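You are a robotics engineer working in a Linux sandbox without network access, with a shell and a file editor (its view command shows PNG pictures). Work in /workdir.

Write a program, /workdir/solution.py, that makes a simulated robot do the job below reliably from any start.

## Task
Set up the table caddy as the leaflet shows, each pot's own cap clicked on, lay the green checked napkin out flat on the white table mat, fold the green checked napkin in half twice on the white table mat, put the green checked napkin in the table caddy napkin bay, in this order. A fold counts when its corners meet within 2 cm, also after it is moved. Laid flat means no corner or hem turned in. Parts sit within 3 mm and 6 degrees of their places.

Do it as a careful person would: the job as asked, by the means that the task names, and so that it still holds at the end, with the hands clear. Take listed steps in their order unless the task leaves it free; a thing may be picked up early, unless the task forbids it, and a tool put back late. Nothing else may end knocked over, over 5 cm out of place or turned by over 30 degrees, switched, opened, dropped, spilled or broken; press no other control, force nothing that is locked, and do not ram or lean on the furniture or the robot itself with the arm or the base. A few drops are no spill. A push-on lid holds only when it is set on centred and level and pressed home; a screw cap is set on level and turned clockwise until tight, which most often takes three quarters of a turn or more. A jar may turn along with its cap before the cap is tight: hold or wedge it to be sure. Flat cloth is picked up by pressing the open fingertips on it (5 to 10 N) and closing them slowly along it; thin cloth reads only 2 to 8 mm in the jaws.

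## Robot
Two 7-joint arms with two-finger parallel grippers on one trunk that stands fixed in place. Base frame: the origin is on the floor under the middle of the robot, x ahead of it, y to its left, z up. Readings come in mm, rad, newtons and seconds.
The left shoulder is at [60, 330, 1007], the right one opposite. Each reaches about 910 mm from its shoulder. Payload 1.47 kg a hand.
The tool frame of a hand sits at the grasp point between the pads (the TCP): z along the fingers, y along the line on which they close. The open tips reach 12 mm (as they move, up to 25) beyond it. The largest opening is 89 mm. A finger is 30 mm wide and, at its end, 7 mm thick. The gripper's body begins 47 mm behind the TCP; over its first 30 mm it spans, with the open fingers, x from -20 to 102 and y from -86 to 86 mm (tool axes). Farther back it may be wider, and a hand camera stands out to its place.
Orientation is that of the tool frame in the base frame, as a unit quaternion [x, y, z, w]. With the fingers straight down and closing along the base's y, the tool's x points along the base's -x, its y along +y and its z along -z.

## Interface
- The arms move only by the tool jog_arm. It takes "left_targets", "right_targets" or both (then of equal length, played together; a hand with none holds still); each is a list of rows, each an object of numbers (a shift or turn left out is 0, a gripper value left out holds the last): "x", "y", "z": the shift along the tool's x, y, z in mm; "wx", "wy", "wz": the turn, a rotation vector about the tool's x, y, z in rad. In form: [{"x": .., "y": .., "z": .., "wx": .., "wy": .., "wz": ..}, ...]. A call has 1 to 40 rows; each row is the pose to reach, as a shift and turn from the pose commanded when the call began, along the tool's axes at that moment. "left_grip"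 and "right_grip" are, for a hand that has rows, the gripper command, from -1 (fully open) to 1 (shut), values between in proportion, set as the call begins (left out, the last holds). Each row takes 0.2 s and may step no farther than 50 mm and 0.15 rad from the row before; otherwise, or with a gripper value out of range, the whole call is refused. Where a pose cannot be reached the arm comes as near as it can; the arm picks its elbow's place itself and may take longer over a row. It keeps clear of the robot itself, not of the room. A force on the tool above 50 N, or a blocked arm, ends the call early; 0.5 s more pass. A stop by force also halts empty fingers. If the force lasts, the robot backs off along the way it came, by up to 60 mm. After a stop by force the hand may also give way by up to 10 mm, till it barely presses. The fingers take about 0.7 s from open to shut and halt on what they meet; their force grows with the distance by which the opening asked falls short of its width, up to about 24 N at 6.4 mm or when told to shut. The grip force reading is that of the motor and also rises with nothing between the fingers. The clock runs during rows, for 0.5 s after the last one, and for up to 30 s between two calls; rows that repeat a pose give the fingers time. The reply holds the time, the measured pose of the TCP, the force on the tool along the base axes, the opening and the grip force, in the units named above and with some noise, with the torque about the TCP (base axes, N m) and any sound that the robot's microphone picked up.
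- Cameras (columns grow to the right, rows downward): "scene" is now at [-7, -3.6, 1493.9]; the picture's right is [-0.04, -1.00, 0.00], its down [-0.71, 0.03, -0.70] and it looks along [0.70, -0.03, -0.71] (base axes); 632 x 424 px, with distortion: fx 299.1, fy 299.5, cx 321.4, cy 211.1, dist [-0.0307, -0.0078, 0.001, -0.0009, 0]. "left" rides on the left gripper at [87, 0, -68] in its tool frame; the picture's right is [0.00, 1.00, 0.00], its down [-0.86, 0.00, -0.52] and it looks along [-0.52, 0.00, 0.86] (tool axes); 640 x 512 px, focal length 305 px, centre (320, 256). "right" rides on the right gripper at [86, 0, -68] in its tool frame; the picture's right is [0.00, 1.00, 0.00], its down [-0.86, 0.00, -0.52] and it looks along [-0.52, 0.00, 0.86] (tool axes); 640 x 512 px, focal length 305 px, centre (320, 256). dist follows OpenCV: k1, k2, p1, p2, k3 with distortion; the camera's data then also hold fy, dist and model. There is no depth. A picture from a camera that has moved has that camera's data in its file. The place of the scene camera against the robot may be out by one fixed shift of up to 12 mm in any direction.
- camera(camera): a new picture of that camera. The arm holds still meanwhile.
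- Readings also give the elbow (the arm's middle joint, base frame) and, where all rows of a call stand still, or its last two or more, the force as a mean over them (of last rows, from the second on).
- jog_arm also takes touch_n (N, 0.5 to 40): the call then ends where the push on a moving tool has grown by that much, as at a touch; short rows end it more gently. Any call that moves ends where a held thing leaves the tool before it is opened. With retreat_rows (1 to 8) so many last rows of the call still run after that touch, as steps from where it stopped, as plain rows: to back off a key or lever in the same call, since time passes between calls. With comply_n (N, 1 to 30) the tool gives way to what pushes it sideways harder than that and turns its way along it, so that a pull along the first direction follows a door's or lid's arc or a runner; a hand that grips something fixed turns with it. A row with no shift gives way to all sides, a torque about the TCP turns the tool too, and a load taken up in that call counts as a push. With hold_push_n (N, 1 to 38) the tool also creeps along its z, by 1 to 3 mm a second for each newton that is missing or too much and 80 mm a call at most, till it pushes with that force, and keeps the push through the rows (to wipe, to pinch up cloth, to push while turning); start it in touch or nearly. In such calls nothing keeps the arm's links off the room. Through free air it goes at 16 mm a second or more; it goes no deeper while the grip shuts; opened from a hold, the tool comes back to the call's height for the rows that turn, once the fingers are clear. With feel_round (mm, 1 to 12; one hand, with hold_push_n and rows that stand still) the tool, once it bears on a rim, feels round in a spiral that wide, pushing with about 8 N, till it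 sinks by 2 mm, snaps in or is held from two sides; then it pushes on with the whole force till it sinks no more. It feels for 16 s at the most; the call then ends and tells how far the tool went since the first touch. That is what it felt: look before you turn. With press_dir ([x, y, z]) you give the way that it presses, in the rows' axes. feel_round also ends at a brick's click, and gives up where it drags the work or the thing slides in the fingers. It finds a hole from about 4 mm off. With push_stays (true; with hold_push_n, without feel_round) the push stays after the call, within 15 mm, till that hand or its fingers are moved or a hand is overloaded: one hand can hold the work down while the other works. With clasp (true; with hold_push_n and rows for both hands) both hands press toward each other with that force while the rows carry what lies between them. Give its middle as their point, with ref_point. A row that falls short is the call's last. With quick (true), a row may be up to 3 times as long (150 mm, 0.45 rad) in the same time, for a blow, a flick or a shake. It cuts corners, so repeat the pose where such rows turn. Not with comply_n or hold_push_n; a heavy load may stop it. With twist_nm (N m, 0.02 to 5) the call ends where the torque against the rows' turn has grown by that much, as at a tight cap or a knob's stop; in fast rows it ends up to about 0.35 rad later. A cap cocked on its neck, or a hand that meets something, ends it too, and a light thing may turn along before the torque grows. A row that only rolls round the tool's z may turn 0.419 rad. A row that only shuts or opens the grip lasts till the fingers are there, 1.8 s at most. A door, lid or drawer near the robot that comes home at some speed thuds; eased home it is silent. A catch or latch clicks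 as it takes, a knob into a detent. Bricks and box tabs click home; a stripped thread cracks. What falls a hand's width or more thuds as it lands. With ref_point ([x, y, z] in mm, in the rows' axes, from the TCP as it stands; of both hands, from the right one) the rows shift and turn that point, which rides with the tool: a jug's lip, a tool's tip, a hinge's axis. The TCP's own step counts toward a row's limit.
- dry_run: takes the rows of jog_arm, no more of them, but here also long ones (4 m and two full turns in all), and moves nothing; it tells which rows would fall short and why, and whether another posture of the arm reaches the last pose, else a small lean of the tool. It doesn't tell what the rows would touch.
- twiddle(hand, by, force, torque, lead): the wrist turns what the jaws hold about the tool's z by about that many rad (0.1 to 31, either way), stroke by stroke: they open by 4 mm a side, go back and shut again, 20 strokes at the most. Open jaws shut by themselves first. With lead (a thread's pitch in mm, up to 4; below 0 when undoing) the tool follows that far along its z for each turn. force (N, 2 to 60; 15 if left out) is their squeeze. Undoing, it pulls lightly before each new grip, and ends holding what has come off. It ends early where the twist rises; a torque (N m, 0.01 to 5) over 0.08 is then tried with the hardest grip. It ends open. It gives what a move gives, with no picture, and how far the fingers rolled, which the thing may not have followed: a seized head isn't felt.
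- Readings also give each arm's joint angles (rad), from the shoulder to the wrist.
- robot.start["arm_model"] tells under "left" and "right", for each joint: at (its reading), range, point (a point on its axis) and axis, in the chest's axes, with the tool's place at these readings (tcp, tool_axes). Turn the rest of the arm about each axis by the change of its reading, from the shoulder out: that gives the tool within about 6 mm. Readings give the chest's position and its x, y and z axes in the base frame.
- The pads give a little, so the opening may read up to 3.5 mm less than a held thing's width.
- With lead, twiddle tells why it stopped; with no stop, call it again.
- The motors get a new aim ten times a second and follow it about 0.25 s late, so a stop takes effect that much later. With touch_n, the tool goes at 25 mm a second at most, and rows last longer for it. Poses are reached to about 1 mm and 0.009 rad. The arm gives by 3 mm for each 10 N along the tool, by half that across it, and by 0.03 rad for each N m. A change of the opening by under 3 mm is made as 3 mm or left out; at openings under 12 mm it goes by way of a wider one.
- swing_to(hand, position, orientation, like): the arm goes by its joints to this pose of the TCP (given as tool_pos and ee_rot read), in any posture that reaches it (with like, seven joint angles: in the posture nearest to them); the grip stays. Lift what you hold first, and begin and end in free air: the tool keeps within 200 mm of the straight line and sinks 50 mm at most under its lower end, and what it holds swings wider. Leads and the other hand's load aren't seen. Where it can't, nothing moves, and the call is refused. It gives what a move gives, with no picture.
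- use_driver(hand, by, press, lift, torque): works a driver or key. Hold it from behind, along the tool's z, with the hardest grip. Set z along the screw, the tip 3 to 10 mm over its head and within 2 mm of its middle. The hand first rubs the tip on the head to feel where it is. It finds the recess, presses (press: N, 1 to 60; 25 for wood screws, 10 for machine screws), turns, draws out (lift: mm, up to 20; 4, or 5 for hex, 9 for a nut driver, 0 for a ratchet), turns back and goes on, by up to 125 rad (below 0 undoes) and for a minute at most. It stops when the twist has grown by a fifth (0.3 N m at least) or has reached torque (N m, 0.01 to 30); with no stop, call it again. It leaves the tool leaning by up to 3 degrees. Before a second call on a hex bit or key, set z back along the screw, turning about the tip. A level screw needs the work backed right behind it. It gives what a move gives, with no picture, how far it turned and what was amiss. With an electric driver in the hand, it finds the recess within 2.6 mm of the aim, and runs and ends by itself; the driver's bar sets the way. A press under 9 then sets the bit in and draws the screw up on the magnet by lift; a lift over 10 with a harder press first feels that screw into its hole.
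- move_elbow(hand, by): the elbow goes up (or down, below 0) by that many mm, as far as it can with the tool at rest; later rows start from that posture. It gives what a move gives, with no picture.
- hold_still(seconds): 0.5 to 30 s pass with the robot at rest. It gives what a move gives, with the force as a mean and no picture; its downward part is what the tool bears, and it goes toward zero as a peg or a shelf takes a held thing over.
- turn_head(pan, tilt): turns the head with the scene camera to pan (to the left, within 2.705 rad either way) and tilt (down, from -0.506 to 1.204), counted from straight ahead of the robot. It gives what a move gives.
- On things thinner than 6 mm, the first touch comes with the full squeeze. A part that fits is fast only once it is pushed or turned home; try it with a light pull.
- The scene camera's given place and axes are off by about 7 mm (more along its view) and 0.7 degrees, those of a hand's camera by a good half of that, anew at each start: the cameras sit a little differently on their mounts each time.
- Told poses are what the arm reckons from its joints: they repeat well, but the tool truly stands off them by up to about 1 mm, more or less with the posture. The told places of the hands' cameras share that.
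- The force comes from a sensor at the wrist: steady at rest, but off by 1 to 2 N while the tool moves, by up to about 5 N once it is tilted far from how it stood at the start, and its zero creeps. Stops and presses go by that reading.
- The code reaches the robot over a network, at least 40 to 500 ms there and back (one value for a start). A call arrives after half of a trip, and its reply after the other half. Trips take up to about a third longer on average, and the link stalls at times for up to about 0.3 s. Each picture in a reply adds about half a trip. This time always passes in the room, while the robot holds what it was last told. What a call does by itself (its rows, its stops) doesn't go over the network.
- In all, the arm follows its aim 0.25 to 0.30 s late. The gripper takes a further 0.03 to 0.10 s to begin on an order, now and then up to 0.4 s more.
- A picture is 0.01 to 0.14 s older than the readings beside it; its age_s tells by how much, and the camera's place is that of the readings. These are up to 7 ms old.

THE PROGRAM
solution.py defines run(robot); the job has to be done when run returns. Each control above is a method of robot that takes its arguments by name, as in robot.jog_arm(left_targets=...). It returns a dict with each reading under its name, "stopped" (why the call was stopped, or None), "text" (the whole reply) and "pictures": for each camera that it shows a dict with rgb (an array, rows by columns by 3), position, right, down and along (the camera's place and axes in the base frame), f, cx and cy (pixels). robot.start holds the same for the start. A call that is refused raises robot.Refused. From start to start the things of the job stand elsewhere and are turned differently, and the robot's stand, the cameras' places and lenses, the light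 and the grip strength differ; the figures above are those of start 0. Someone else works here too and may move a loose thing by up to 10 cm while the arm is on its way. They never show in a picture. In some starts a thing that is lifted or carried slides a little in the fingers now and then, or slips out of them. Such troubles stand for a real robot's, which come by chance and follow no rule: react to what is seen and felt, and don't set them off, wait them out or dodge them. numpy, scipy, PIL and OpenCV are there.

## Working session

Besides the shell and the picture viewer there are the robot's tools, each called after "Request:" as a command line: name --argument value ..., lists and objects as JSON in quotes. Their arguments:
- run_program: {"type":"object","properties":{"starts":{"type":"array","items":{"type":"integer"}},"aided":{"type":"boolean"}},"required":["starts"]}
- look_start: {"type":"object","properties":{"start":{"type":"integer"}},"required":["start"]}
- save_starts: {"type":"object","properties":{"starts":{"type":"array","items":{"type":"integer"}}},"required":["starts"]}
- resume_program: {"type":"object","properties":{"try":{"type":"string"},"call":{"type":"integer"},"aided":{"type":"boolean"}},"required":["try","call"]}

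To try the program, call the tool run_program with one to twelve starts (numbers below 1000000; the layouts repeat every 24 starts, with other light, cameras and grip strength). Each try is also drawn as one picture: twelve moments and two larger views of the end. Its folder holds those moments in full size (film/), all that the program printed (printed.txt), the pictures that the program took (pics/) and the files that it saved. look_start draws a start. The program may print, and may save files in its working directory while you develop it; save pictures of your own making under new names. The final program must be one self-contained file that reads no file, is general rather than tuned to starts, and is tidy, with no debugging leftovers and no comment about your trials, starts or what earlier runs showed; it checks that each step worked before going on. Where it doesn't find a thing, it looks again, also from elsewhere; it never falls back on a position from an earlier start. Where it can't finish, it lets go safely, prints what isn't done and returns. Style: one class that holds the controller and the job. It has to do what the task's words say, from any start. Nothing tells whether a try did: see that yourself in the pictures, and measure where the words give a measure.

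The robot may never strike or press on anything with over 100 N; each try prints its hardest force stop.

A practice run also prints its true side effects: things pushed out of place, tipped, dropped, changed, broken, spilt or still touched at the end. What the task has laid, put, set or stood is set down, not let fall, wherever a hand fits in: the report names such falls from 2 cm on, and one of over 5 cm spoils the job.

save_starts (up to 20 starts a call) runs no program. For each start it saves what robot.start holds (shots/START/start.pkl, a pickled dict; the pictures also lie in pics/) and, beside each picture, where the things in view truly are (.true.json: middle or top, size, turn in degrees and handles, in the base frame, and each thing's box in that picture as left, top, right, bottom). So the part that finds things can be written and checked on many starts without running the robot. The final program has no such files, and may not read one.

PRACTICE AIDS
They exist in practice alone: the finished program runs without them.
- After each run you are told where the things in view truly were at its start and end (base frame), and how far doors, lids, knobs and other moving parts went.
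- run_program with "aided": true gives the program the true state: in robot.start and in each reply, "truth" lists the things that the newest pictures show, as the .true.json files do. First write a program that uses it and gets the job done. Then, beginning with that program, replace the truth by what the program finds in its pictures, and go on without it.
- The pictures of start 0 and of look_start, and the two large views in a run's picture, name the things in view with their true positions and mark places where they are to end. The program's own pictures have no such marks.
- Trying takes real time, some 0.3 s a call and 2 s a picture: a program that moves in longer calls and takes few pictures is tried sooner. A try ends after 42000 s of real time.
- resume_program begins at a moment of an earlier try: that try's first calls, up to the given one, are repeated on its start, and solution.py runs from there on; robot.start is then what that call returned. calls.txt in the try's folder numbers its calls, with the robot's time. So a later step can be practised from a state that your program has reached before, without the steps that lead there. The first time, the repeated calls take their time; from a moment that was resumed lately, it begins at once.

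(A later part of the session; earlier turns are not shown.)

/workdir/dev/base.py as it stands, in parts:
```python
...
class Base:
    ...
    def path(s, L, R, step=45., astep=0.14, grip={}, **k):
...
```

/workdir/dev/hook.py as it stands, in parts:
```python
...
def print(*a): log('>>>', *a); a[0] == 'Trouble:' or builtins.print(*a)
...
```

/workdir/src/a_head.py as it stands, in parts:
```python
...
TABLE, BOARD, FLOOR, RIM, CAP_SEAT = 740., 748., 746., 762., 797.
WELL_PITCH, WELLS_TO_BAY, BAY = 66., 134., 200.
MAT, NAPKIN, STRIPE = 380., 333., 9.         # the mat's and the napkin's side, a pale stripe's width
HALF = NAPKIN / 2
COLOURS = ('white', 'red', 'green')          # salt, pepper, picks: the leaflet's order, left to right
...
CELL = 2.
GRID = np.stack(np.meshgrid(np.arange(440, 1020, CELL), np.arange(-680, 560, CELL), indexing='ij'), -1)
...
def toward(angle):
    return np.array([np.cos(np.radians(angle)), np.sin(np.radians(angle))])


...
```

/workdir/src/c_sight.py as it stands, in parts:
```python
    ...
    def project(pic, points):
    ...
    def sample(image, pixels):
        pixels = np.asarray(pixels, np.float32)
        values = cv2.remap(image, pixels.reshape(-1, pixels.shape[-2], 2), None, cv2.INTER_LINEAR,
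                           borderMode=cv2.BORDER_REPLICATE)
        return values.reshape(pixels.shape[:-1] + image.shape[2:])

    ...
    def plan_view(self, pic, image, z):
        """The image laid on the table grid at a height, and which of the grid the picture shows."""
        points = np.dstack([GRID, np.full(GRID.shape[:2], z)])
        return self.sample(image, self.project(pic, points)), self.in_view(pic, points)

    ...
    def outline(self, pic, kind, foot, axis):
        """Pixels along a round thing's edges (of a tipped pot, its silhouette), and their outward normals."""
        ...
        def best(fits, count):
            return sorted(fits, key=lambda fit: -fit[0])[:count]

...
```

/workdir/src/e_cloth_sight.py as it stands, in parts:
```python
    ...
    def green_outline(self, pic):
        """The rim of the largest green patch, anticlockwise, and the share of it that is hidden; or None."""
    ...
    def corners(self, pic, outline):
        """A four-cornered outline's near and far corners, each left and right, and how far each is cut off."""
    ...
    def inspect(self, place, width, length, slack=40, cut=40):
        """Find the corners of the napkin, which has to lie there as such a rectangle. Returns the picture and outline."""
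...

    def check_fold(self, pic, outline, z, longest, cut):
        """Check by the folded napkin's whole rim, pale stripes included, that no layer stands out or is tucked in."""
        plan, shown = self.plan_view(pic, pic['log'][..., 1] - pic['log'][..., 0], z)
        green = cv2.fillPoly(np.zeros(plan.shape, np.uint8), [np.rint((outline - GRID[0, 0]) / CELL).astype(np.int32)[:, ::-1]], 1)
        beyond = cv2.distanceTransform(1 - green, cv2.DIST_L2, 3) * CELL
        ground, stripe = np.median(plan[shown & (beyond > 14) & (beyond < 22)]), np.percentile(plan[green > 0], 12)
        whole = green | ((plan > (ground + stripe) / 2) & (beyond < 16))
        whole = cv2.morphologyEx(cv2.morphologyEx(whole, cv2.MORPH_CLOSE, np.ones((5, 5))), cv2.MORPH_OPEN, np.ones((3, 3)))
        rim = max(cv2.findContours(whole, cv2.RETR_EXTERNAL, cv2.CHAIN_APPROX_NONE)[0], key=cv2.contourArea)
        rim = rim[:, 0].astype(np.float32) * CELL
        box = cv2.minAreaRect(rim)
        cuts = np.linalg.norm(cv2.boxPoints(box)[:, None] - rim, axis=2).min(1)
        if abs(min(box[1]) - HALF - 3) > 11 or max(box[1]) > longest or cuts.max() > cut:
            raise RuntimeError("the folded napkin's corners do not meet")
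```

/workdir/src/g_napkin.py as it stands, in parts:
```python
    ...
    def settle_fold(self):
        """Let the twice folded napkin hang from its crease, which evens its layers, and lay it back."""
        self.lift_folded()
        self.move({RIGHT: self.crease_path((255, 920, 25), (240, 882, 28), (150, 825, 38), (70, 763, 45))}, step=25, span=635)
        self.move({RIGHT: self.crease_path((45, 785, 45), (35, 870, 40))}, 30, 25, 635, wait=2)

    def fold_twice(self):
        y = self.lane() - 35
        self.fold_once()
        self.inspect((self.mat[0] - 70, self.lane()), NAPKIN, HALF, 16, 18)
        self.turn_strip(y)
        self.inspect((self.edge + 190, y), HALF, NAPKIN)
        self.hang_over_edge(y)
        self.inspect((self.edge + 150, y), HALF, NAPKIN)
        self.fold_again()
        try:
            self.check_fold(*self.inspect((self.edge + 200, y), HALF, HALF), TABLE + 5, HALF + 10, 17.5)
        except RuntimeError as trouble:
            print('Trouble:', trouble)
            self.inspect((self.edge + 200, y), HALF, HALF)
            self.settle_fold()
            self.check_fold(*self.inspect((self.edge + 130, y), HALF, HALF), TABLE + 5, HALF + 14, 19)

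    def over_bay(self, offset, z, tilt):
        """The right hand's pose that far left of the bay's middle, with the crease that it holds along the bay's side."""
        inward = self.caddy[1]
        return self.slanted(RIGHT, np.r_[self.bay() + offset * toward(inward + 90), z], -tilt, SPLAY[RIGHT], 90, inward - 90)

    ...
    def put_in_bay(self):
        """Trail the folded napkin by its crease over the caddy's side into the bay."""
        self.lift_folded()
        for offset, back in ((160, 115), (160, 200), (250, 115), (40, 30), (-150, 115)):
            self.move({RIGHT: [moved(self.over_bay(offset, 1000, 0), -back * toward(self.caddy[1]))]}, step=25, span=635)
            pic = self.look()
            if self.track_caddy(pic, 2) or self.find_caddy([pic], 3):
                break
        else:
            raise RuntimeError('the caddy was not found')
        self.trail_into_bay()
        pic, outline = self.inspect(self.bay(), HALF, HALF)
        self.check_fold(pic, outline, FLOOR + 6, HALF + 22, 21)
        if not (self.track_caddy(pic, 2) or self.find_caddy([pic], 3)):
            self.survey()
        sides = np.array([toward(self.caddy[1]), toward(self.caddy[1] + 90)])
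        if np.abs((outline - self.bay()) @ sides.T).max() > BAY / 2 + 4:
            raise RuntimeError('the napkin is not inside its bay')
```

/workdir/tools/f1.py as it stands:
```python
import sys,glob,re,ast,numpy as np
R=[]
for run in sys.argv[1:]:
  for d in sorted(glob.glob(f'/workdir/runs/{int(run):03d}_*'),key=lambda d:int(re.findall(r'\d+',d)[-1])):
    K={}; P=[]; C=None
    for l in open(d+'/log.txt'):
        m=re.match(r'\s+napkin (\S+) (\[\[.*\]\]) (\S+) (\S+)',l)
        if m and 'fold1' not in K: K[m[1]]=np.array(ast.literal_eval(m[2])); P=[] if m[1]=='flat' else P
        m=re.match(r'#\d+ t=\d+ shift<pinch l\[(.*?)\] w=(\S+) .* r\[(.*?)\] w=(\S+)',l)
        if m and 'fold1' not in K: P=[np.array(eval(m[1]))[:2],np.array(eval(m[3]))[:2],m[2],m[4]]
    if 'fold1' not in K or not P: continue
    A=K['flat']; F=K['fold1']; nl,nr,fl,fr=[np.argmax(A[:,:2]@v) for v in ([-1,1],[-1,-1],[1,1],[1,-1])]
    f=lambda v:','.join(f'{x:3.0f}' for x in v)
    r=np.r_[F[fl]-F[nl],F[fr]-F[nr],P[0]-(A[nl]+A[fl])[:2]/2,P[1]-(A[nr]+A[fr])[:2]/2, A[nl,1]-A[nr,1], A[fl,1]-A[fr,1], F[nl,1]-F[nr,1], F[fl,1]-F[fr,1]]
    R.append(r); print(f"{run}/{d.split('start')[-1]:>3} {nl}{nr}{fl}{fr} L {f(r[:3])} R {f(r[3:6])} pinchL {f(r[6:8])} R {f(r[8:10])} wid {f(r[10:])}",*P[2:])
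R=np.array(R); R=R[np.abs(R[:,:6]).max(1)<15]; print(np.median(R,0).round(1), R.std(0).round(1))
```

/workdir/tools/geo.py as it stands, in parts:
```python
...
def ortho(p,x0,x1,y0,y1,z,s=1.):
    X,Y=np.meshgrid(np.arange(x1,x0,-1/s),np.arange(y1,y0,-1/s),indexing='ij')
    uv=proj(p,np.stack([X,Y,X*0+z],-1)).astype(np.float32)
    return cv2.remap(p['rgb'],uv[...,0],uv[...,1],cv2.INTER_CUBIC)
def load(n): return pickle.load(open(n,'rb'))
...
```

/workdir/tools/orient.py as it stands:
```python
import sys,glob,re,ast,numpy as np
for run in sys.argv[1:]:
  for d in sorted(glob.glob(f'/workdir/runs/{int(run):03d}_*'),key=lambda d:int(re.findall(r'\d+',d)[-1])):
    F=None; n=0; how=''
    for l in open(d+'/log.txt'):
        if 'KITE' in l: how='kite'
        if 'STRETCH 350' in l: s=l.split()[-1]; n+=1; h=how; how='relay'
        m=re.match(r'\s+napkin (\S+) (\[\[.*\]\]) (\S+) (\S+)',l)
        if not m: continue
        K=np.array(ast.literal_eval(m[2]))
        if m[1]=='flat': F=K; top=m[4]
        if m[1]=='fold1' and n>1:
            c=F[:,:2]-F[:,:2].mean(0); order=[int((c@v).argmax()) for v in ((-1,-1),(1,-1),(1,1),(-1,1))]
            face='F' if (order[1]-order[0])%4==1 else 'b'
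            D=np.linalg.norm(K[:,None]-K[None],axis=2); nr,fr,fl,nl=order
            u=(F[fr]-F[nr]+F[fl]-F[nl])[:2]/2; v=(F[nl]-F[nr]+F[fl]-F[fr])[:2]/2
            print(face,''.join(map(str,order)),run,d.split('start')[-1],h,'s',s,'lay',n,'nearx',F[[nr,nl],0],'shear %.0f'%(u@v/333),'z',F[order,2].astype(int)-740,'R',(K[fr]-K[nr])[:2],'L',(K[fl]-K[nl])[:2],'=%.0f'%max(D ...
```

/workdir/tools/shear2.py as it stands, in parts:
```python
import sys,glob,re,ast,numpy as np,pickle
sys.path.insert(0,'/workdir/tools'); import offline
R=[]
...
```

```bash
cd /workdir; cat tools/yaws.py; cat dev/hook.py; python3 tools/yaws.py 38 2>&1 | cut -c1-200
```

```text
import sys,glob,re,pickle,numpy as np
for run in sys.argv[1:]:
  for d in sorted(glob.glob(f'/workdir/runs/{int(run):03d}_*'),key=lambda d:int(re.findall(r'\d+',d)[-1])):
    T={}
    for f in sorted(glob.glob(d+'/p*.pkl')):
        if not any(k in f for k in('put_cap','put_in_bay','_end','look_down','seat_part')): continue
        for t in pickle.load(open(f,'rb')).get('truth') or []: T[t['name']]=t
        if '_end' in f: break
    key=[k for k in T if 'caddy' in k]
    if not key: continue
    c=T[key[0]]; tk=[k for k in c if 'yaw' in k][0]
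    print(run,d.split('start')[-1],c[tk],' '.join(f"{k[:3]}{k[-3:]}:{(T[k][tk]-c[tk]+180)%360-180:.0f}" for k in sorted(T) if ('cap' in k or 'pot' in k) and tk in T[k]), re.findall(r'turn (\S+)',open(d+'/log.txt').read())[-3:])


# ---- development only
import pickle, sys, builtins, traceback
np.set_printoptions(precision=1, suppress=True, linewidth=200, legacy='1.25')
LOG = open('log.txt', 'w')
def log(*a): LOG.write(' '.join(map(str, a)) + '\n'); LOG.flush()
def print(*a): log('>>>', *a); a[0] == 'Trouble:' or builtins.print(*a)
def chain():
    f, out = sys._getframe(2), []
    while f:
        if f.f_code.co_name not in ('call', 'jog', 'attempt', 'run', 'look', '<module>') and isinstance(f.f_locals.get('self'), CaddyJob): out.append(f.f_code.co_name)
        f = f.f_back
    return out or ['main']
class Dev(CaddyJob):
    n = 0; calls = 0; truth = {}; tag = None
    def call(self, name, **a):
        try: r = super().call(name, **a)
        except RuntimeError as e: log('   ! REFUSED', str(e)[:200]); raise
        self.calls += 1; S = self.state
        self.truth = {**self.truth, **{t['name']: t for t in r.get('truth') or []}}
        notes = [l[:110] for l in r['text'].split('\n') if l != 'taken' and 'as much as was asked' not in l and not l.startswith(('time', 'left_', 'right_', 'chest', 'head', 'left joints', 'right joints', 'stops so', 'hardest press', 'the force on the tool changed'))]
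        if name != 'camera':
            hs = [h for h in HANDS if h + '_targets' in a or a.get('hand') == h]
            log(f"#{self.calls} t={S['time']:.0f} {'<'.join(chain()[:2])}", *[f"{h[0]}{self.at(h).round().astype(int).tolist()} w={self.width(h)} Fz={S[h+'_force'][2]} e={round(S[h+'_elbow'][1])}".replace(', ', ',') for h in hs], *['! ' + l for l in notes])
            if S['left_elbow'][1] > 385 and LEFT in hs: log('   ! ELBOW', S['left_elbow'], S['left_joint angles'])
        return r
    def jog(self, rows, grip, **o):
        r = super().jog(rows, grip, **o)
        if not r and 'touch_n' not in o:
            for h in rows[-1]:
                d = np.linalg.norm(self.frame(h)[0] - rows[-1][h][0]); a = np.degrees((self.frame(h)[1].inv() * rows[-1][h][1]).magnitude())
                if d > 10 or a > 5: log('   ! SHORT', h, round(d), round(a), np.array(self.state[h + '_joint angles']))
        return r
    def look(self):
        pic = super().look(); self.n += 1; name = self.tag or chain()[0]; self.tag = None
        pickle.dump({'pic': self.state['pictures'][RIGHT], 'truth': self.state.get('truth'), 'mount': self.mount, 'read': {k: v for k, v in self.state.items() if k not in ('pictures', 'truth', 'text', 'arm_model')}}, open(f'p{self.n:02d}_{name}.pkl', 'wb'))
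        t = [t for t in self.state.get('truth') or [] if 'napkin' in t['name'] and 'own_corners' in t]
        log(f'   look p{self.n:02d}_{name} after #{self.calls}')
        if t and self.mat is not None: log('   napkin', name, t[0]['own_corners'], t[0]['lies_open'], t[0]['top_z'])
        return pic
    def confirm(self, pic, kind, colour, foot, reach=7., rise=0.):
        r = super().confirm(pic, kind, colour, foot, reach, rise)
        if chain()[0] not in ('calibrate', 'track_caddy', 'find_parts'): log('   confirm', kind, colour, np.array(foot), '->', r, round(float(self.fit(pic, kind, foot, reach, rise)[1]), 2))
        return r
    def calibrate(self, pics): super().calibrate(pics); log('   mount', self.mount)
    def find_parts(self, pics): r = super().find_parts(pics); log('   caddy', self.caddy, {k[1][0] + k[0]: v[:2] for k, v in r.items()}); return r
    def wanted_turn(self, *a):
        r = super().wanted_turn(*a)
        if a: log('   turn', round(r, 1))
        return r
    def inspect(self, place, width, length, slack=40, cut=40):
        who = chain()[0]; x = place[0] - self.edge
        self.tag = {'pull_onto_mat': 'laid', 'lay_flat': 'flat', 'take_near_corners': 'relay', 'put_in_bay': 'end', 'lift_folded': 'edge'}.get(who) or ('fold1' if width > length else 'fold2' if width == length else 'turned' if x > 170 else 'edge2')
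        try: return super().inspect(place, width, length, slack, cut)
        finally: log('   CORNERS', None if self.napkin is None else self.napkin.round().astype(int).tolist())
    def pull_onto_mat(self): self.tag = 'laid'; super().pull_onto_mat()
    def trail(self, twist):
        self.tag = 'kite'; o, t = super().trail(twist); log('   KITE', round(gap(t, self.at(LEFT)))); return o, t
    def take_second_corner(self): self.tag = 'mid'; super().take_second_corner()
    def stretch(self, most): r = super().stretch(most); log('   STRETCH', most, round(r)); return r
    def shot(self, name, camera='scene'):
        r = self.robot.camera(camera=camera); self.n += 1
        pickle.dump({'pic': r['pictures'][camera], 'truth': r.get('truth')}, open(f'p{self.n:02d}_{name}.pkl', 'wb'))
        t = [t for t in r.get('truth') or [] if 'own_corners' in t]
        if t: log('   napkin', name, t[0]['own_corners'], t[0]['lies_open'], t[0]['top_z'])
        elif camera == 'scene': self.shot(name, RIGHT)
def run(robot):
    job = Dev(robot)
    try: main(job)
    except Exception: log(traceback.format_exc()); builtins.print('CRASH', traceback.format_exc()[-60:])
def main(job): job.run()
38 117 -95.0 grecap:-2 peppot:0 redcap:-1 toopot:1 whicap:1 ['-1.1', '9.9', '1.9']
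38 118 -92.0 grecap:-2 peppot:-1 redcap:89 toopot:0 whicap:0 ['92.0', '-3.3', '0.7']
38 119 -91.0 grecap:0 peppot:1 redcap:0 toopot:3 whicap:0 ['89.0', '-0.8', '-0.8']
38 120 -96.0 grecap:-1 peppot:1 redcap:0 toopot:0 whicap:0 ['89.1', '0.1', '0.1']
38 121 -78.0 grecap:-2 peppot:-79 redcap:0 toopot:-1 whicap:-1 ['100.3', '7.3', '0.3']
38 122 -98.0 grecap:-2 peppot:0 redcap:-2 toopot:-1 whicap:0 ['74.3', '-0.7', '0.3']
38 123 -100.0 grecap:-1 peppot:0 redcap:0 toopot:0 whicap:0 ['72.6', '-0.9', '0.1']
38 124 -83.0 grecap:1 peppot:0 redcap:0 toopot:-1 whicap:1 ['110.7', '0.8', '-0.2']
38 125 -90.0 grecap:-1 peppot:0 redcap:0 toopot:-1 whicap:0 ['89.9', '-2.1', '-2.1']
38 126 -82.0 grecap:-2 peppot:0 redcap:-1 toopot:2 whicap:1 ['97.2', '-2.8', '-0.8']
38 127 -71.0 grecap:-1 peppot:0 redcap:-1 toopot:0 whicap:0 ['103.7', '1.1', '2.1']
38 128 -82.0 grecap:-2 peppot:0 redcap:-1 toopot:12 whicap:3 ['90.5', '-1.1', '-1.1']
```

```bash
cd /workdir; python3 - <<'E'
import glob,pickle,re
for s,name in ((127,'salt cellar'),(128,'toothpick pot'),(124,'salt cellar')):
    print(s,name)
    for f in sorted(glob.glob(f'runs/038_start{s}/p*.pkl'))[:26]:
        T={t['name']:t for t in pickle.load(open(f,'rb')).get('truth') or []}
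        if name in T: print('  ',f.split('/')[-1][:-4],T[name].get('middle'),T[name].get('yaw'),{k:v for k,v in T[name].items() if 'tilt' in k or 'axis' in k or 'up' in k}, end=';')
    print()
E
python3 - <<'E'
import glob,pickle,cv2,numpy as np
ims=[]
for f in ['runs/038_start127/p04_pick_part.pkl','runs/038_start127/p05_seat_part.pkl','runs/038_start127/p07_pick_part.pkl','runs/038_start127/p08_seat_part.pkl']:
    try: ims.append(pickle.load(open('/workdir/'+f,'rb'))['pic']['rgb'][:,:,::-1])
    except Exception as e: print(e)
cv2.imwrite('/workdir/view/a.png',np.vstack([np.hstack(ims[:2]),np.hstack(ims[2:4])]))
E
```

```text
127 salt cellar
   p01_survey None -176.0 {'tilt': 0};   p02_survey None -176.0 {'tilt': 0};   p03_survey None -176.0 {'tilt': 0};   p04_pick_part None -176.0 {'tilt': 0};   p05_seat_part None -61.0 {'tilt': 0};   p06_put_pot None -61.0 {'tilt': 0};   p07_pick_part None -61.0 {'tilt': 0};   p08_seat_part None -61.0 {'tilt': 0};   p09_put_pot None -61.0 {'tilt': 0};   p10_pick_part None -61.0 {'tilt': 0};   p11_seat_part None -61.0 {'tilt': 0};   p12_put_pot None -61.0 {'tilt': 0};   p13_pick_part None -61.0 {'tilt': 0};   p14_seat_part None -61.0 {'tilt': 0};   p15_put_cap None -61.0 {'tilt': 0};   p16_pick_part None -61.0 {'tilt': 0};   p17_seat_part None -61.0 {'tilt': 0};   p18_put_cap None -61.0 {'tilt': 0};   p19_pick_part None -61.0 {'tilt': 0};   p20_seat_part None -61.0 {'tilt': 0};   p21_put_cap None -61.0 {'tilt': 0};   p22_look_down None -61.0 {'tilt': 0};   p23_look_down None -61.0 {'tilt': 0};   p24_kite None -61.0 {'tilt': 0};   p25_kite None -61.0 {'tilt': 0};   p26_mid None -61.0 {'tilt': 0};
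128 toothpick pot
   p01_survey None -172.0 {'tilt': 0};   p02_survey None -172.0 {'tilt': 0};   p03_survey None -172.0 {'tilt': 0};   p04_pick_part None -172.0 {'tilt': 0};   p05_seat_part None -172.0 {'tilt': 0};   p06_put_pot None -172.0 {'tilt': 0};   p07_pick_part None -172.0 {'tilt': 0};   p08_seat_part None -172.0 {'tilt': 0};   p09_put_pot None -172.0 {'tilt': 0};   p10_pick_part None -172.0 {'tilt': 0};   p11_seat_part None -82.0 {'tilt': 0};   p12_put_pot None -84.0 {'tilt': 0};   p13_pick_part None -84.0 {'tilt': 0};   p14_seat_part None -84.0 {'tilt': 0};   p15_put_cap None -84.0 {'tilt': 0};   p16_put_cap None -84.0 {'tilt': 0};   p17_pick_part None -84.0 {'tilt': 0};   p18_seat_part None -84.0 {'tilt': 0};   p19_put_cap None -84.0 {'tilt': 0};   p20_pick_part None -84.0 {'tilt': 0};   p21_seat_part None -84.0 {'tilt': 0};   p22_put_cap None -69.0 {'tilt': 0};   p23_look_down None -70.0 {'tilt': 0};   p24_look_down None -70.0 {'tilt': 0};   p25_kite None -70.0 {'tilt': 0};   p26_mid None -70.0 {'tilt': 0};
124 salt cellar
   p01_survey None 166.0 {'tilt': 0};   p02_survey None 166.0 {'tilt': 0};   p03_survey None 166.0 {'tilt': 0};   p04_pick_part None 166.0 {'tilt': 0};   p05_seat_part None -79.0 {'tilt': 0};   p06_put_pot None -78.0 {'tilt': 0};   p07_pick_part None -78.0 {'tilt': 0};   p08_seat_part None -78.0 {'tilt': 0};   p09_put_pot None -78.0 {'tilt': 0};   p10_pick_part None -78.0 {'tilt': 0};   p11_seat_part None -78.0 {'tilt': 0};   p12_put_pot None -78.0 {'tilt': 0};   p13_pick_part None -78.0 {'tilt': 0};   p14_seat_part None -78.0 {'tilt': 0};   p15_put_cap None -79.0 {'tilt': 0};   p16_pick_part None -79.0 {'tilt': 0};   p17_seat_part None -79.0 {'tilt': 0};   p18_put_cap None -79.0 {'tilt': 0};   p19_pick_part None -79.0 {'tilt': 0};   p20_seat_part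 None -79.0 {'tilt': 0};   p21_put_cap None -79.0 {'tilt': 0};   p22_look_down None -79.0 {'tilt': 0};   p23_look_down None -79.0 {'tilt': 0};   p24_kite None -79.0 {'tilt': 0};   p25_mid None -79.0 {'tilt': 0};   p26_laid None -79.0 {'tilt': 0};
```

View /workdir/view/a.png

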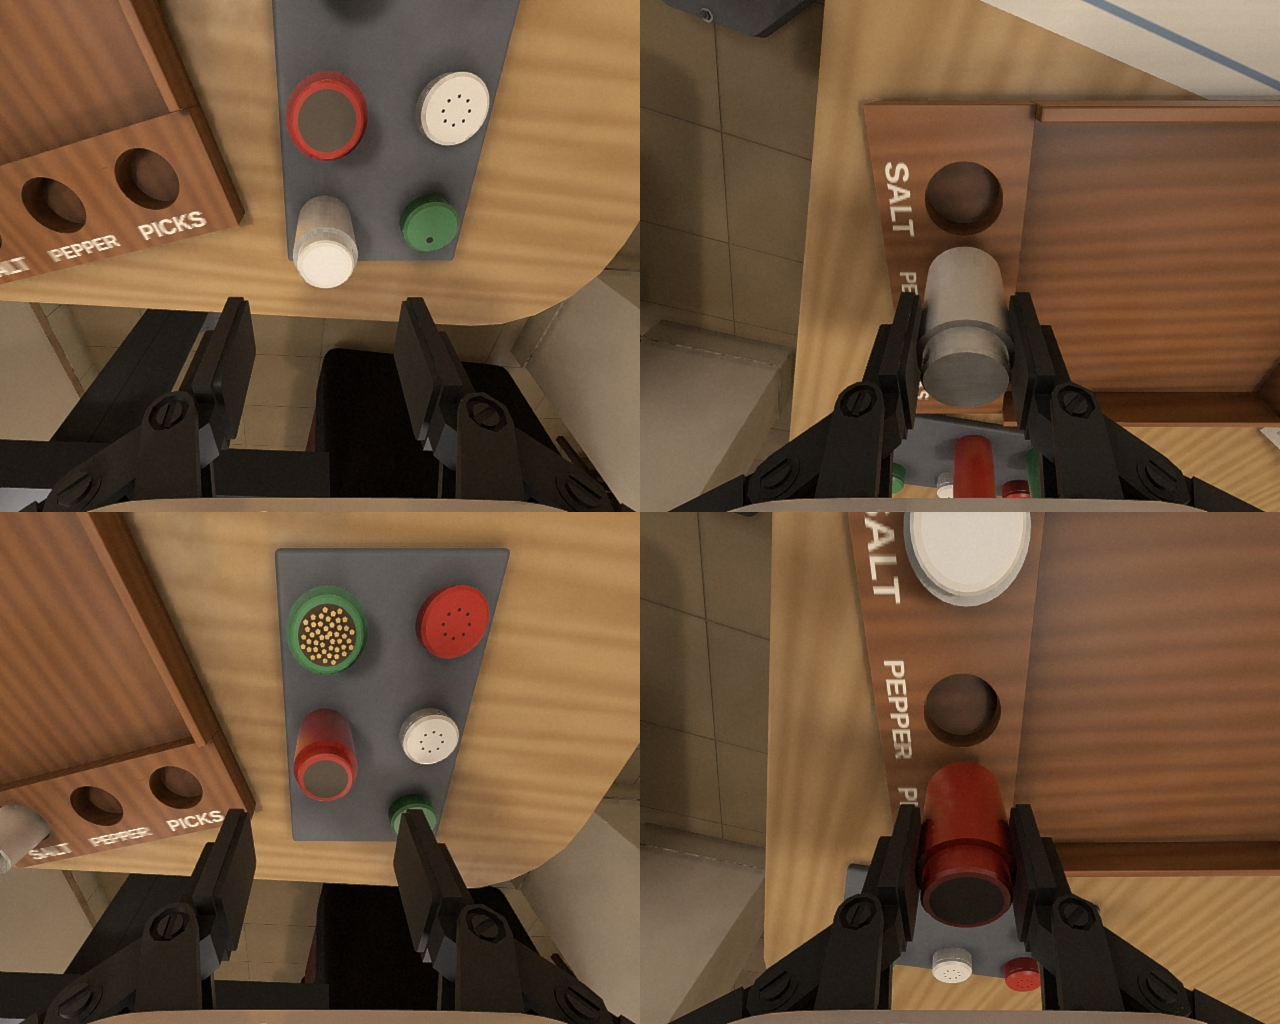

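```bash
cd /workdir; cat > tools/foldset.py <<'E'
import sys,glob,pickle,numpy as np
sys.path.insert(0,'/workdir/tools'); import offline as O
def load(tag,runs,most=70):
    out=[]
    for run in runs:
        for f in sorted(glob.glob(f'/workdir/runs/{int(run):03d}_*/p*_{tag}.pkl')):
            j=O.job(); pic,t=O.pic(j,f)
            if t is None: continue
            K=np.array(t['own_corners']); D=np.linalg.norm(K[:,None]-K[None],axis=2)
            key=min(max(D[0,1],D[2,3]),max(D[0,3],D[1,2])) if tag=='fold1' else D.max()
            g=j.green_outline(pic)
            if key<most and g: out.append((key,f,j,pic,g[0],K))
    return sorted(out,key=lambda e:e[0])
E
python3 - <<'E'
import sys,pickle,cv2,numpy as np
sys.path.insert(0,'/workdir/tools')
from foldset import *
from geo import ortho
S=[e for e in load('fold2',[31,32,36,37,38]) if e[0]>27]+[e for e in load('end',[31,32,36,37,38]) if e[0]>20]
ims=[]
for key,f,j,pic,o,K in S:
    c=(o.max(0)+o.min(0))/2; box=(int(c[0]-115),int(c[0]-115)+230,int(c[1]-115),int(c[1]-115)+230); sc=1.3
    im=ortho(pickle.load(open(f,'rb'))['pic'],*box,746,sc)[:,:,::-1].copy()
    for i,q in enumerate(K): cv2.circle(im,(int((box[3]-q[1])*sc),int((box[1]-q[0])*sc)),3,(0,0,255),-1)
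    cv2.putText(im,f"{f.split('/')[-2][1:3]}/{f.split('/')[-2].split('start')[1]} {f.split('/')[-1][:3]} {key:.0f}",(2,14),0,0.5,(255,0,0),1); ims.append(im)
while len(ims)%6: ims.append(ims[0]*0)
cv2.imwrite('/workdir/view/a.png',np.vstack([np.hstack(ims[i:i+6]) for i in range(0,len(ims),6)]))
E
```

```text
(no output)
```

View /workdir/view/a.png

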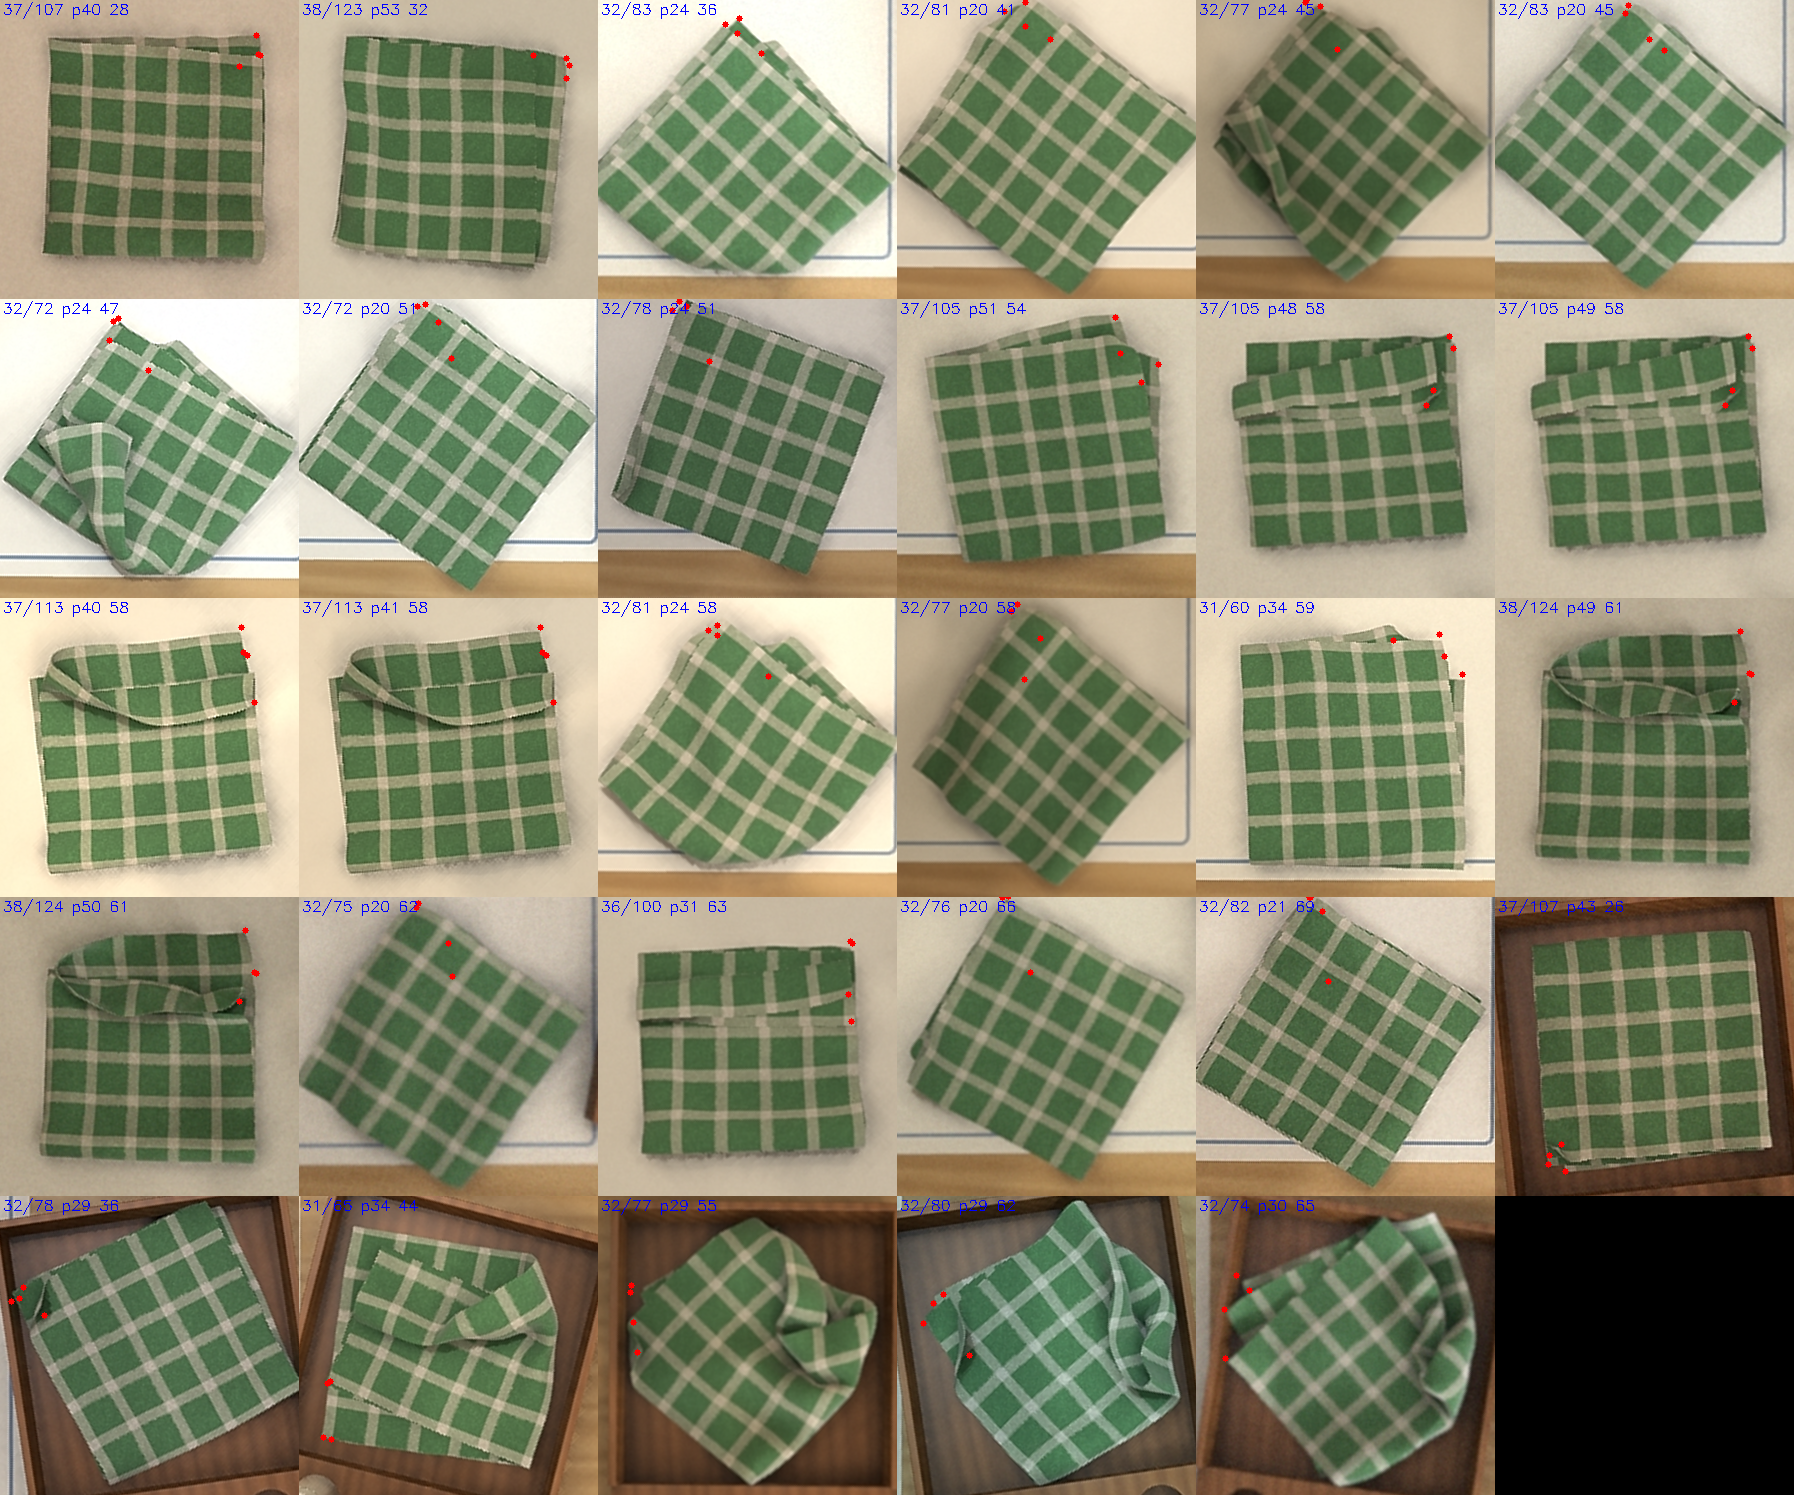

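```bash
cd /workdir; cat > tools/foldfeat.py <<'E'
import sys,pickle,cv2,numpy as np
sys.path.insert(0,'/workdir/tools')
from foldset import *
G=O.G; GRID,CELL=G['GRID'],G['CELL']
def rim_lda(j,pic,outline,z,keep=0.9,share=0.55):
    plan,shown=j.plan_view(pic,pic['log'],z)
    green=cv2.fillPoly(np.zeros(shown.shape,np.uint8),[np.rint((outline-GRID[0,0])/CELL).astype(np.int32)[:,::-1]],1)
    beyond=cv2.distanceTransform(1-green,cv2.DIST_L2,3)*CELL
    ground=np.median(plan[shown&(beyond>14)&(beyond<22)],axis=0); ins=plan[green>0]
    stripe=np.median(ins[ins[:,0]>np.percentile(ins[:,0],70)],axis=0)
    w=stripe-ground; w=w-keep*w.mean()
    whole=green|(((plan-ground)@w>share*(stripe-ground)@w)&(beyond<14))
    whole=cv2.morphologyEx(cv2.morphologyEx(whole,cv2.MORPH_CLOSE,np.ones((5,5))),cv2.MORPH_OPEN,np.ones((3,3)))
    rim=max(cv2.findContours(whole,cv2.RETR_EXTERNAL,cv2.CHAIN_APPROX_NONE)[0],key=cv2.contourArea)[:,0].astype(np.float32)*CELL
    box=cv2.minAreaRect(rim); cuts=np.linalg.norm(cv2.boxPoints(box)[:,None]-rim,axis=2).min(1)
    return min(box[1]),max(box[1]),cuts.max()
def pattern(j,pic,outline,z,half=72):
    (x,y),_,a=cv2.minAreaRect(outline.astype(np.float32)); s=np.arange(-half,half+1.)
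    pts=(x,y)+s[:,None,None]*G['toward'](a)+s[None,:,None]*G['toward'](a+90)
    im=j.sample(pic['log'][...,0],j.project(pic,np.dstack([pts,np.full(pts.shape[:2],z)])))
    im=cv2.GaussianBlur(im,(0,0),1.5)-cv2.GaussianBlur(im,(0,0),16)
    out=[]
    for I in (im,im.T):
        for a0 in range(0,len(s)-33-33-3,13):
            out.append(cv2.matchTemplate(np.ascontiguousarray(I[a0+30:a0+70]),np.ascontiguousarray(I[a0:a0+34,3:-3]),cv2.TM_CCOEFF_NORMED).max())
    return min(out)
if __name__=='__main__':
  for tag,z in (('fold2',745),('end',752)):
    print(tag)
    for key,f,j,pic,o,K in load(tag,[31,32,36,37,38]):
        if key>25 and '/032_' in f and tag=='fold2': continue
        try: C,cuts=j.corners(pic,o); d=np.r_[np.linalg.norm(np.diff(C,axis=0),axis=2).ravel(),np.linalg.norm(np.diff(C,axis=1),axis=2).ravel()]
        except Exception as e: d=cuts=np.zeros(1)
        a,b,c=rim_lda(j,pic,o,z)
        print(f"{key:.0f}:{a:.0f}x{b:.0f}c{c:.0f}|{d.min():.0f}-{d.max():.0f}c{cuts.max():.0f}|p{100*pattern(j,pic,o,z):.0f}",end='  ')
    print()
E
python3 tools/foldfeat.py | fold -s -w 200
```

```text
fold2
7:171x173c9|162-167c2|p98  7:168x175c10|161-167c3|p98  7:168x173c8|155-169c4|p91  7:174x175c10|163-171c4|p97  7:170x171c7|165-170c3|p94  7:171x172c13|159-179c13|p92  8:174x179c12|164-172c4|p98  
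8:174x174c9|164-168c2|p97  8:170x174c10|165-167c7|p98  8:172x172c10|164-170c3|p98  8:174x184c10|160-164c2|p98  9:170x178c12|160-169c3|p97  9:170x176c13|146-171c3|p95  9:170x174c11|165-183c6|p98  
9:171x172c8|160-169c3|p98  9:175x178c15|160-174c9|p97  9:172x172c8|164-178c16|p98  10:171x173c9|160-171c2|p96  10:169x171c7|159-168c2|p97  10:173x176c14|159-170c3|p93  11:170x174c11|160-169c4|p96  
11:169x169c7|159-166c3|p98  11:175x179c12|162-173c7|p93  12:169x171c6|161-167c2|p98  12:170x173c6|162-169c2|p96  12:169x179c14|161-170c3|p97  12:176x177c13|155-169c2|p97  12:168x170c6|159-168c3|p97  
12:169x169c5|159-168c3|p97  13:174x178c11|151-169c3|p96  14:170x170c7|160-167c1|p96  14:173x177c10|161-168c2|p96  15:173x175c10|162-185c9|p94  15:171x175c11|150-168c3|p94  
15:171x172c10|166-171c14|p95  16:170x172c11|145-167c2|p97  16:172x173c11|159-171c5|p96  16:173x176c10|167-176c5|p92  16:174x178c12|166-170c4|p97  16:175x178c18|161-172c9|p93  
16:171x174c7|158-169c2|p95  17:170x174c6|163-170c2|p97  17:169x171c7|163-167c4|p93  17:174x174c13|154-177c4|p81  18:173x175c12|172-179c9|p93  18:174x175c14|166-174c5|p97  20:176x176c15|164-171c2|p90  
20:176x178c18|164-174c3|p91  21:175x178c12|167-170c9|p95  22:171x172c11|152-176c14|p94  22:176x177c12|170-177c7|p79  23:173x176c8|166-176c2|p90  24:174x180c12|156-174c7|p95  
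24:174x174c16|161-173c4|p92  24:174x174c17|162-172c4|p92  25:172x176c9|164-171c4|p94  25:168x188c12|147-171c4|p46  28:170x174c8|165-181c6|p95  32:173x175c13|166-179c7|p88  
54:181x198c26|156-185c25|p97  58:165x181c15|155-168c13|p-22  58:164x182c14|155-168c14|p-22  58:176x179c19|170-175c15|p55  58:175x179c20|170-175c15|p55  59:172x198c24|160-193c13|p97  
61:170x183c22|152-182c8|p42  61:173x185c26|152-182c8|p42  63:163x173c10|162-170c5|p26  
end
8:170x170c6|163-172c6|p99  9:171x174c11|169-191c16|p98  9:170x171c7|163-175c8|p98  9:172x173c10|164-168c6|p98  9:171x177c11|165-187c12|p98  10:172x175c9|171-191c14|p97  10:172x177c10|155-178c13|p98  
10:171x177c8|153-178c11|p98  10:173x173c14|165-172c6|p95  10:171x173c7|169-175c4|p98  10:174x175c10|162-180c13|p98  10:169x173c7|155-172c6|p98  10:171x172c7|167-175c3|p99  11:173x173c8|163-175c5|p98  
11:171x172c10|165-177c6|p98  12:174x178c13|170-188c15|p98  12:170x175c17|158-173c7|p97  12:172x173c8|153-170c4|p98  14:174x185c16|167-180c7|p98  14:172x178c10|155-179c14|p98  
14:170x177c12|163-180c16|p98  14:174x178c11|167-175c5|p97  15:172x174c6|168-175c3|p98  15:172x178c10|158-183c13|p98  15:172x172c6|169-176c3|p97  16:171x176c9|167-187c12|p98  
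16:172x174c9|169-174c5|p98  17:173x179c11|170-176c3|p98  17:171x176c11|156-176c19|p99  17:171x178c12|155-178c14|p98  17:178x180c15|169-177c11|p98  17:173x176c11|166-169c3|p99  
18:172x180c12|156-180c13|p98  18:173x176c9|164-169c4|p99  18:170x176c9|169-184c14|p97  19:171x177c12|168-177c4|p93  20:180x180c15|152-180c11|p99  26:171x175c8|169-176c5|p98  
36:173x189c23|161-179c9|p98  44:171x176c30|149-165c10|p23  55:169x178c32|143-175c8|p30  62:173x176c39|139-164c6|p30  65:184x198c50|138-196c17|p3  
```

```bash
cd /workdir; python3 - <<'E'
import re
p='src/e_cloth_sight.py'; s=open(p).read()
i=s.index("    def check_fold(")
s=s[:i]+'''    def whole_rim(self, pic, outline, z):
        """The rim round a green outline and the pale stripes outside it, which differ from the ground mainly in hue."""
        plan, shown = self.plan_view(pic, pic['log'], z)
        green = cv2.fillPoly(np.zeros(shown.shape, np.uint8), [np.rint((outline - GRID[0, 0]) / CELL).astype(np.int32)[:, ::-1]], 1)
        beyond, cloth = cv2.distanceTransform(1 - green, cv2.DIST_L2, 3) * CELL, plan[green > 0]
        ground = np.median(plan[shown & (beyond > 14) & (beyond < 22)], axis=0)
        stripe = np.median(cloth[cloth[:, 0] > np.percentile(cloth[:, 0], 70)], axis=0) - ground
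        hue = stripe - 0.9 * stripe.mean()
        whole = green | (((plan - ground) @ hue > 0.55 * stripe @ hue) & (beyond < 14))
        whole = cv2.morphologyEx(cv2.morphologyEx(whole, cv2.MORPH_CLOSE, np.ones((5, 5))), cv2.MORPH_OPEN, np.ones((3, 3)))
        rim = max(cv2.findContours(whole, cv2.RETR_EXTERNAL, cv2.CHAIN_APPROX_NONE)[0], key=cv2.contourArea)
        return GRID[rim[:, 0, 1], rim[:, 0, 0]].astype(np.float32)

    def evenness(self, pic, middle, angle, z):
        """How well the check repeats over the folded napkin's top where it does so worst; 1 at best."""
        steps = np.arange(-72., 73)
        points = middle + steps[:, None, None] * toward(angle) + steps[:, None] * toward(angle + 90)
        top = self.sample(pic['log'][..., 0], self.project(pic, np.dstack([points, np.full(points.shape[:2], z)])))
        top = cv2.GaussianBlur(top, (0, 0), 1.5) - cv2.GaussianBlur(top, (0, 0), CHECK / 2)
        return min(cv2.matchTemplate(rows[i + CHECK - 3:i + 2 * CHECK + 3], rows[i:i + CHECK, 3:-3], cv2.TM_CCOEFF_NORMED).max()
                   for rows in (top, top.T) for i in range(0, len(steps) - 2 * CHECK - 3, 13))

    def folded_well(self, pic, outline, z):
        """Whether the twice folded napkin lies as one square, with no layer standing out or turned back."""
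        rim = self.whole_rim(pic, outline, z)
        middle, size, angle = box = cv2.minAreaRect(rim)
        cuts = np.linalg.norm(cv2.boxPoints(box)[:, None] - rim, axis=2).min(1)
        return HALF - 10 < min(size) and max(size) < HALF + 25 and cuts.max() < 22 and self.evenness(pic, middle, angle, z) > 0.68
'''
open(p,'w').write(s)
p='src/a_head.py'; s=open(p).read()
s=s.replace("MAT, NAPKIN, STRIPE = 380., 333., 9.         # the mat's and the napkin's side, a pale stripe's width\n","MAT, NAPKIN = 380., 333.                     # the mat's and the napkin's side\nCHECK, STRIPE = 33, 9.                       # the pitch of the napkin's check, a pale stripe's width\n")
open(p,'w').write(s)
p='src/g_napkin.py'; s=open(p).read()
old=s[s.index("        try:\n            self.check_fold(*self.inspect((self.edge + 200"):s.index("    def over_bay(")]
s=s.replace(old,'''        if not self.folded_well(*self.inspect((self.edge + 200, y), HALF, HALF), TABLE + 5):
            self.settle_fold()
            if not self.folded_well(*self.inspect((self.edge + 130, y), HALF, HALF), TABLE + 5):
                raise RuntimeError("the folded napkin's corners do not meet")

''')
s=s.replace("        self.check_fold(pic, outline, FLOOR + 6, HALF + 22, 21)\n","        if not self.folded_well(pic, outline, FLOOR + 6):\n            raise RuntimeError('the fold did not hold')\n")
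open(p,'w').write(s)
E
python3 - <<'E'
import sys; sys.path.insert(0,'/workdir/tools')
from foldset import *
for tag,z in (('fold2',745),('end',752)):
    print(tag,' '.join(f"{key:.0f}{'' if j.folded_well(pic,o,z) else 'X'}" for key,f,j,pic,o,K in load(tag,[26,28,29,31,32,36,37,38],90)))
E
python3 tools/f1.py 38 | cut -c1-220; python3 tools/orient.py 38 | cut -c1-220
```

```text
fold2 6 6 7 7 7 7 7 7 7 7 8 8 8 8 8 8 9 9 9 9 9 9 9 9 9 10 10 10 10 10 11 11 11 11 11 11 11 12 12 12 12 12 12 12 12 13 13 13 13 14 14 14 15 15 15 15 16 16 16 16 16 16 16 16 17 17 17 17 18 18 19 20 20 21 21 22 22 23 23X 23 23 24 24 24 24 24 25 25X 28 32 36X 41 45X 45 47X 49X 51 51 54X 58X 58X 58X 58X 58X 58X 59X 61X 61X 62 63X 66 69 70X 72X 72 73 81 86X
end 4 5 6 8 8 9 9 9 9 10 10 10 10 10 10 10 10 10 11 11 11 11 12 12 12 12 13 13 13 14 14 14 14 14 15 15 15 15 15 16 16 17 17 17 17 17 17 18 18 18 18 19 20 23 26 30 36X 37 44X 55X 58X 62X 64X 65X
38/117 3021 L  -3,  0,  8 R   4,  4,  9 pinchL   4,-23 R   4, 20 wid 330,323,332,328 2.0 2.0
38/118 3021 L   0, -2,  1 R   1, -2,  6 pinchL   4,-18 R   4, 23 wid 332,325,334,334 2.1 2.1
38/119 3021 L   2, -2,  1 R   1, -2,  3 pinchL   1,-22 R  -2, 21 wid 332,326,333,333 2.0 2.0
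38/120 3021 L   0, -2,  1 R   1, -3,  9 pinchL   4,-22 R   0, 20 wid 331,327,334,335 2.4 2.4
38/121 3021 L   2, -2,  0 R   3, -4,  2 pinchL   3,-20 R   1, 22 wid 331,326,333,335 2.0 2.4
38/122 3021 L   2,  0,  1 R   4,  0,  5 pinchL   2,-22 R   1, 17 wid 328,328,332,332 2.0 2.0
38/123 3021 L   2,  6,  0 R   8,  4,  5 pinchL   3,-23 R   4, 18 wid 324,327,330,332 1.9 1.9
38/124 3021 L   2, -3,  0 R   6, -4,  0 pinchL   4,-24 R  -3, 20 wid 329,325,332,333 1.9 2.4
38/125 3021 L   1,  0,  1 R   2, -3,  1 pinchL   2,-20 R   6, 20 wid 329,326,331,334 2.1 2.1
38/126 3021 L   3, -2,  0 R   3, -6,  2 pinchL   2,-21 R   3, 20 wid 329,328,332,336 1.9 1.9
38/127 3021 L   1,  1,  1 R   3, -3,  0 pinchL   2,-24 R   0, 21 wid 327,332,332,336 2.3 2.0
38/128 3021 L   0,  2,  4 R   3,  0,  7 pinchL   5,-22 R   3, 19 wid 330,326,332,334 2.2 2.5
[  1.5  -1.    1.    3.   -2.5   4.    3.  -22.    2.   20.  329.5 326.
 332.  334. ] [1.5 2.4 2.2 2.  3.  3.1 1.1 1.7 2.5 1.5 2.2 2.1 1.1 2.1]
F 2301 38 117 kite s 291 lay 2 nearx [558. 562.] shear 5 z [ 4  9  1 12] R [3. 6.] L [-3.  6.] =12
F 2301 38 121 kite s 304 lay 2 nearx [563. 559.] shear -1 z [ 1  1  1 11] R [17.  6.] L [0. 4.] =18
F 1230 38 122 kite s 297 lay 2 nearx [537. 551.] shear -9 z [11  1  1  1] R [ 2. -7.] L [ 0. -4.] =7
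F 2301 38 123 kite s 297 lay 2 nearx [562. 564.] shear 1 z [1 8 1 8] R [27.  9.] L [ 1. 11.] =29
F 2301 38 124 kite s 311 lay 2 nearx [571. 559.] shear 10 z [1 1 1 1] R [ 5. -4.] L [-2.  3.] =6
b 0321 38 125 kite s 287 lay 2 nearx [552. 550.] shear -2 z [1 1 1 1] R [19.  6.] L [2. 9.] =20
F 2301 38 127 kite s 296 lay 2 nearx [561. 559.] shear 2 z [1 1 1 1] R [2. 4.] L [23.  7.] =24
```

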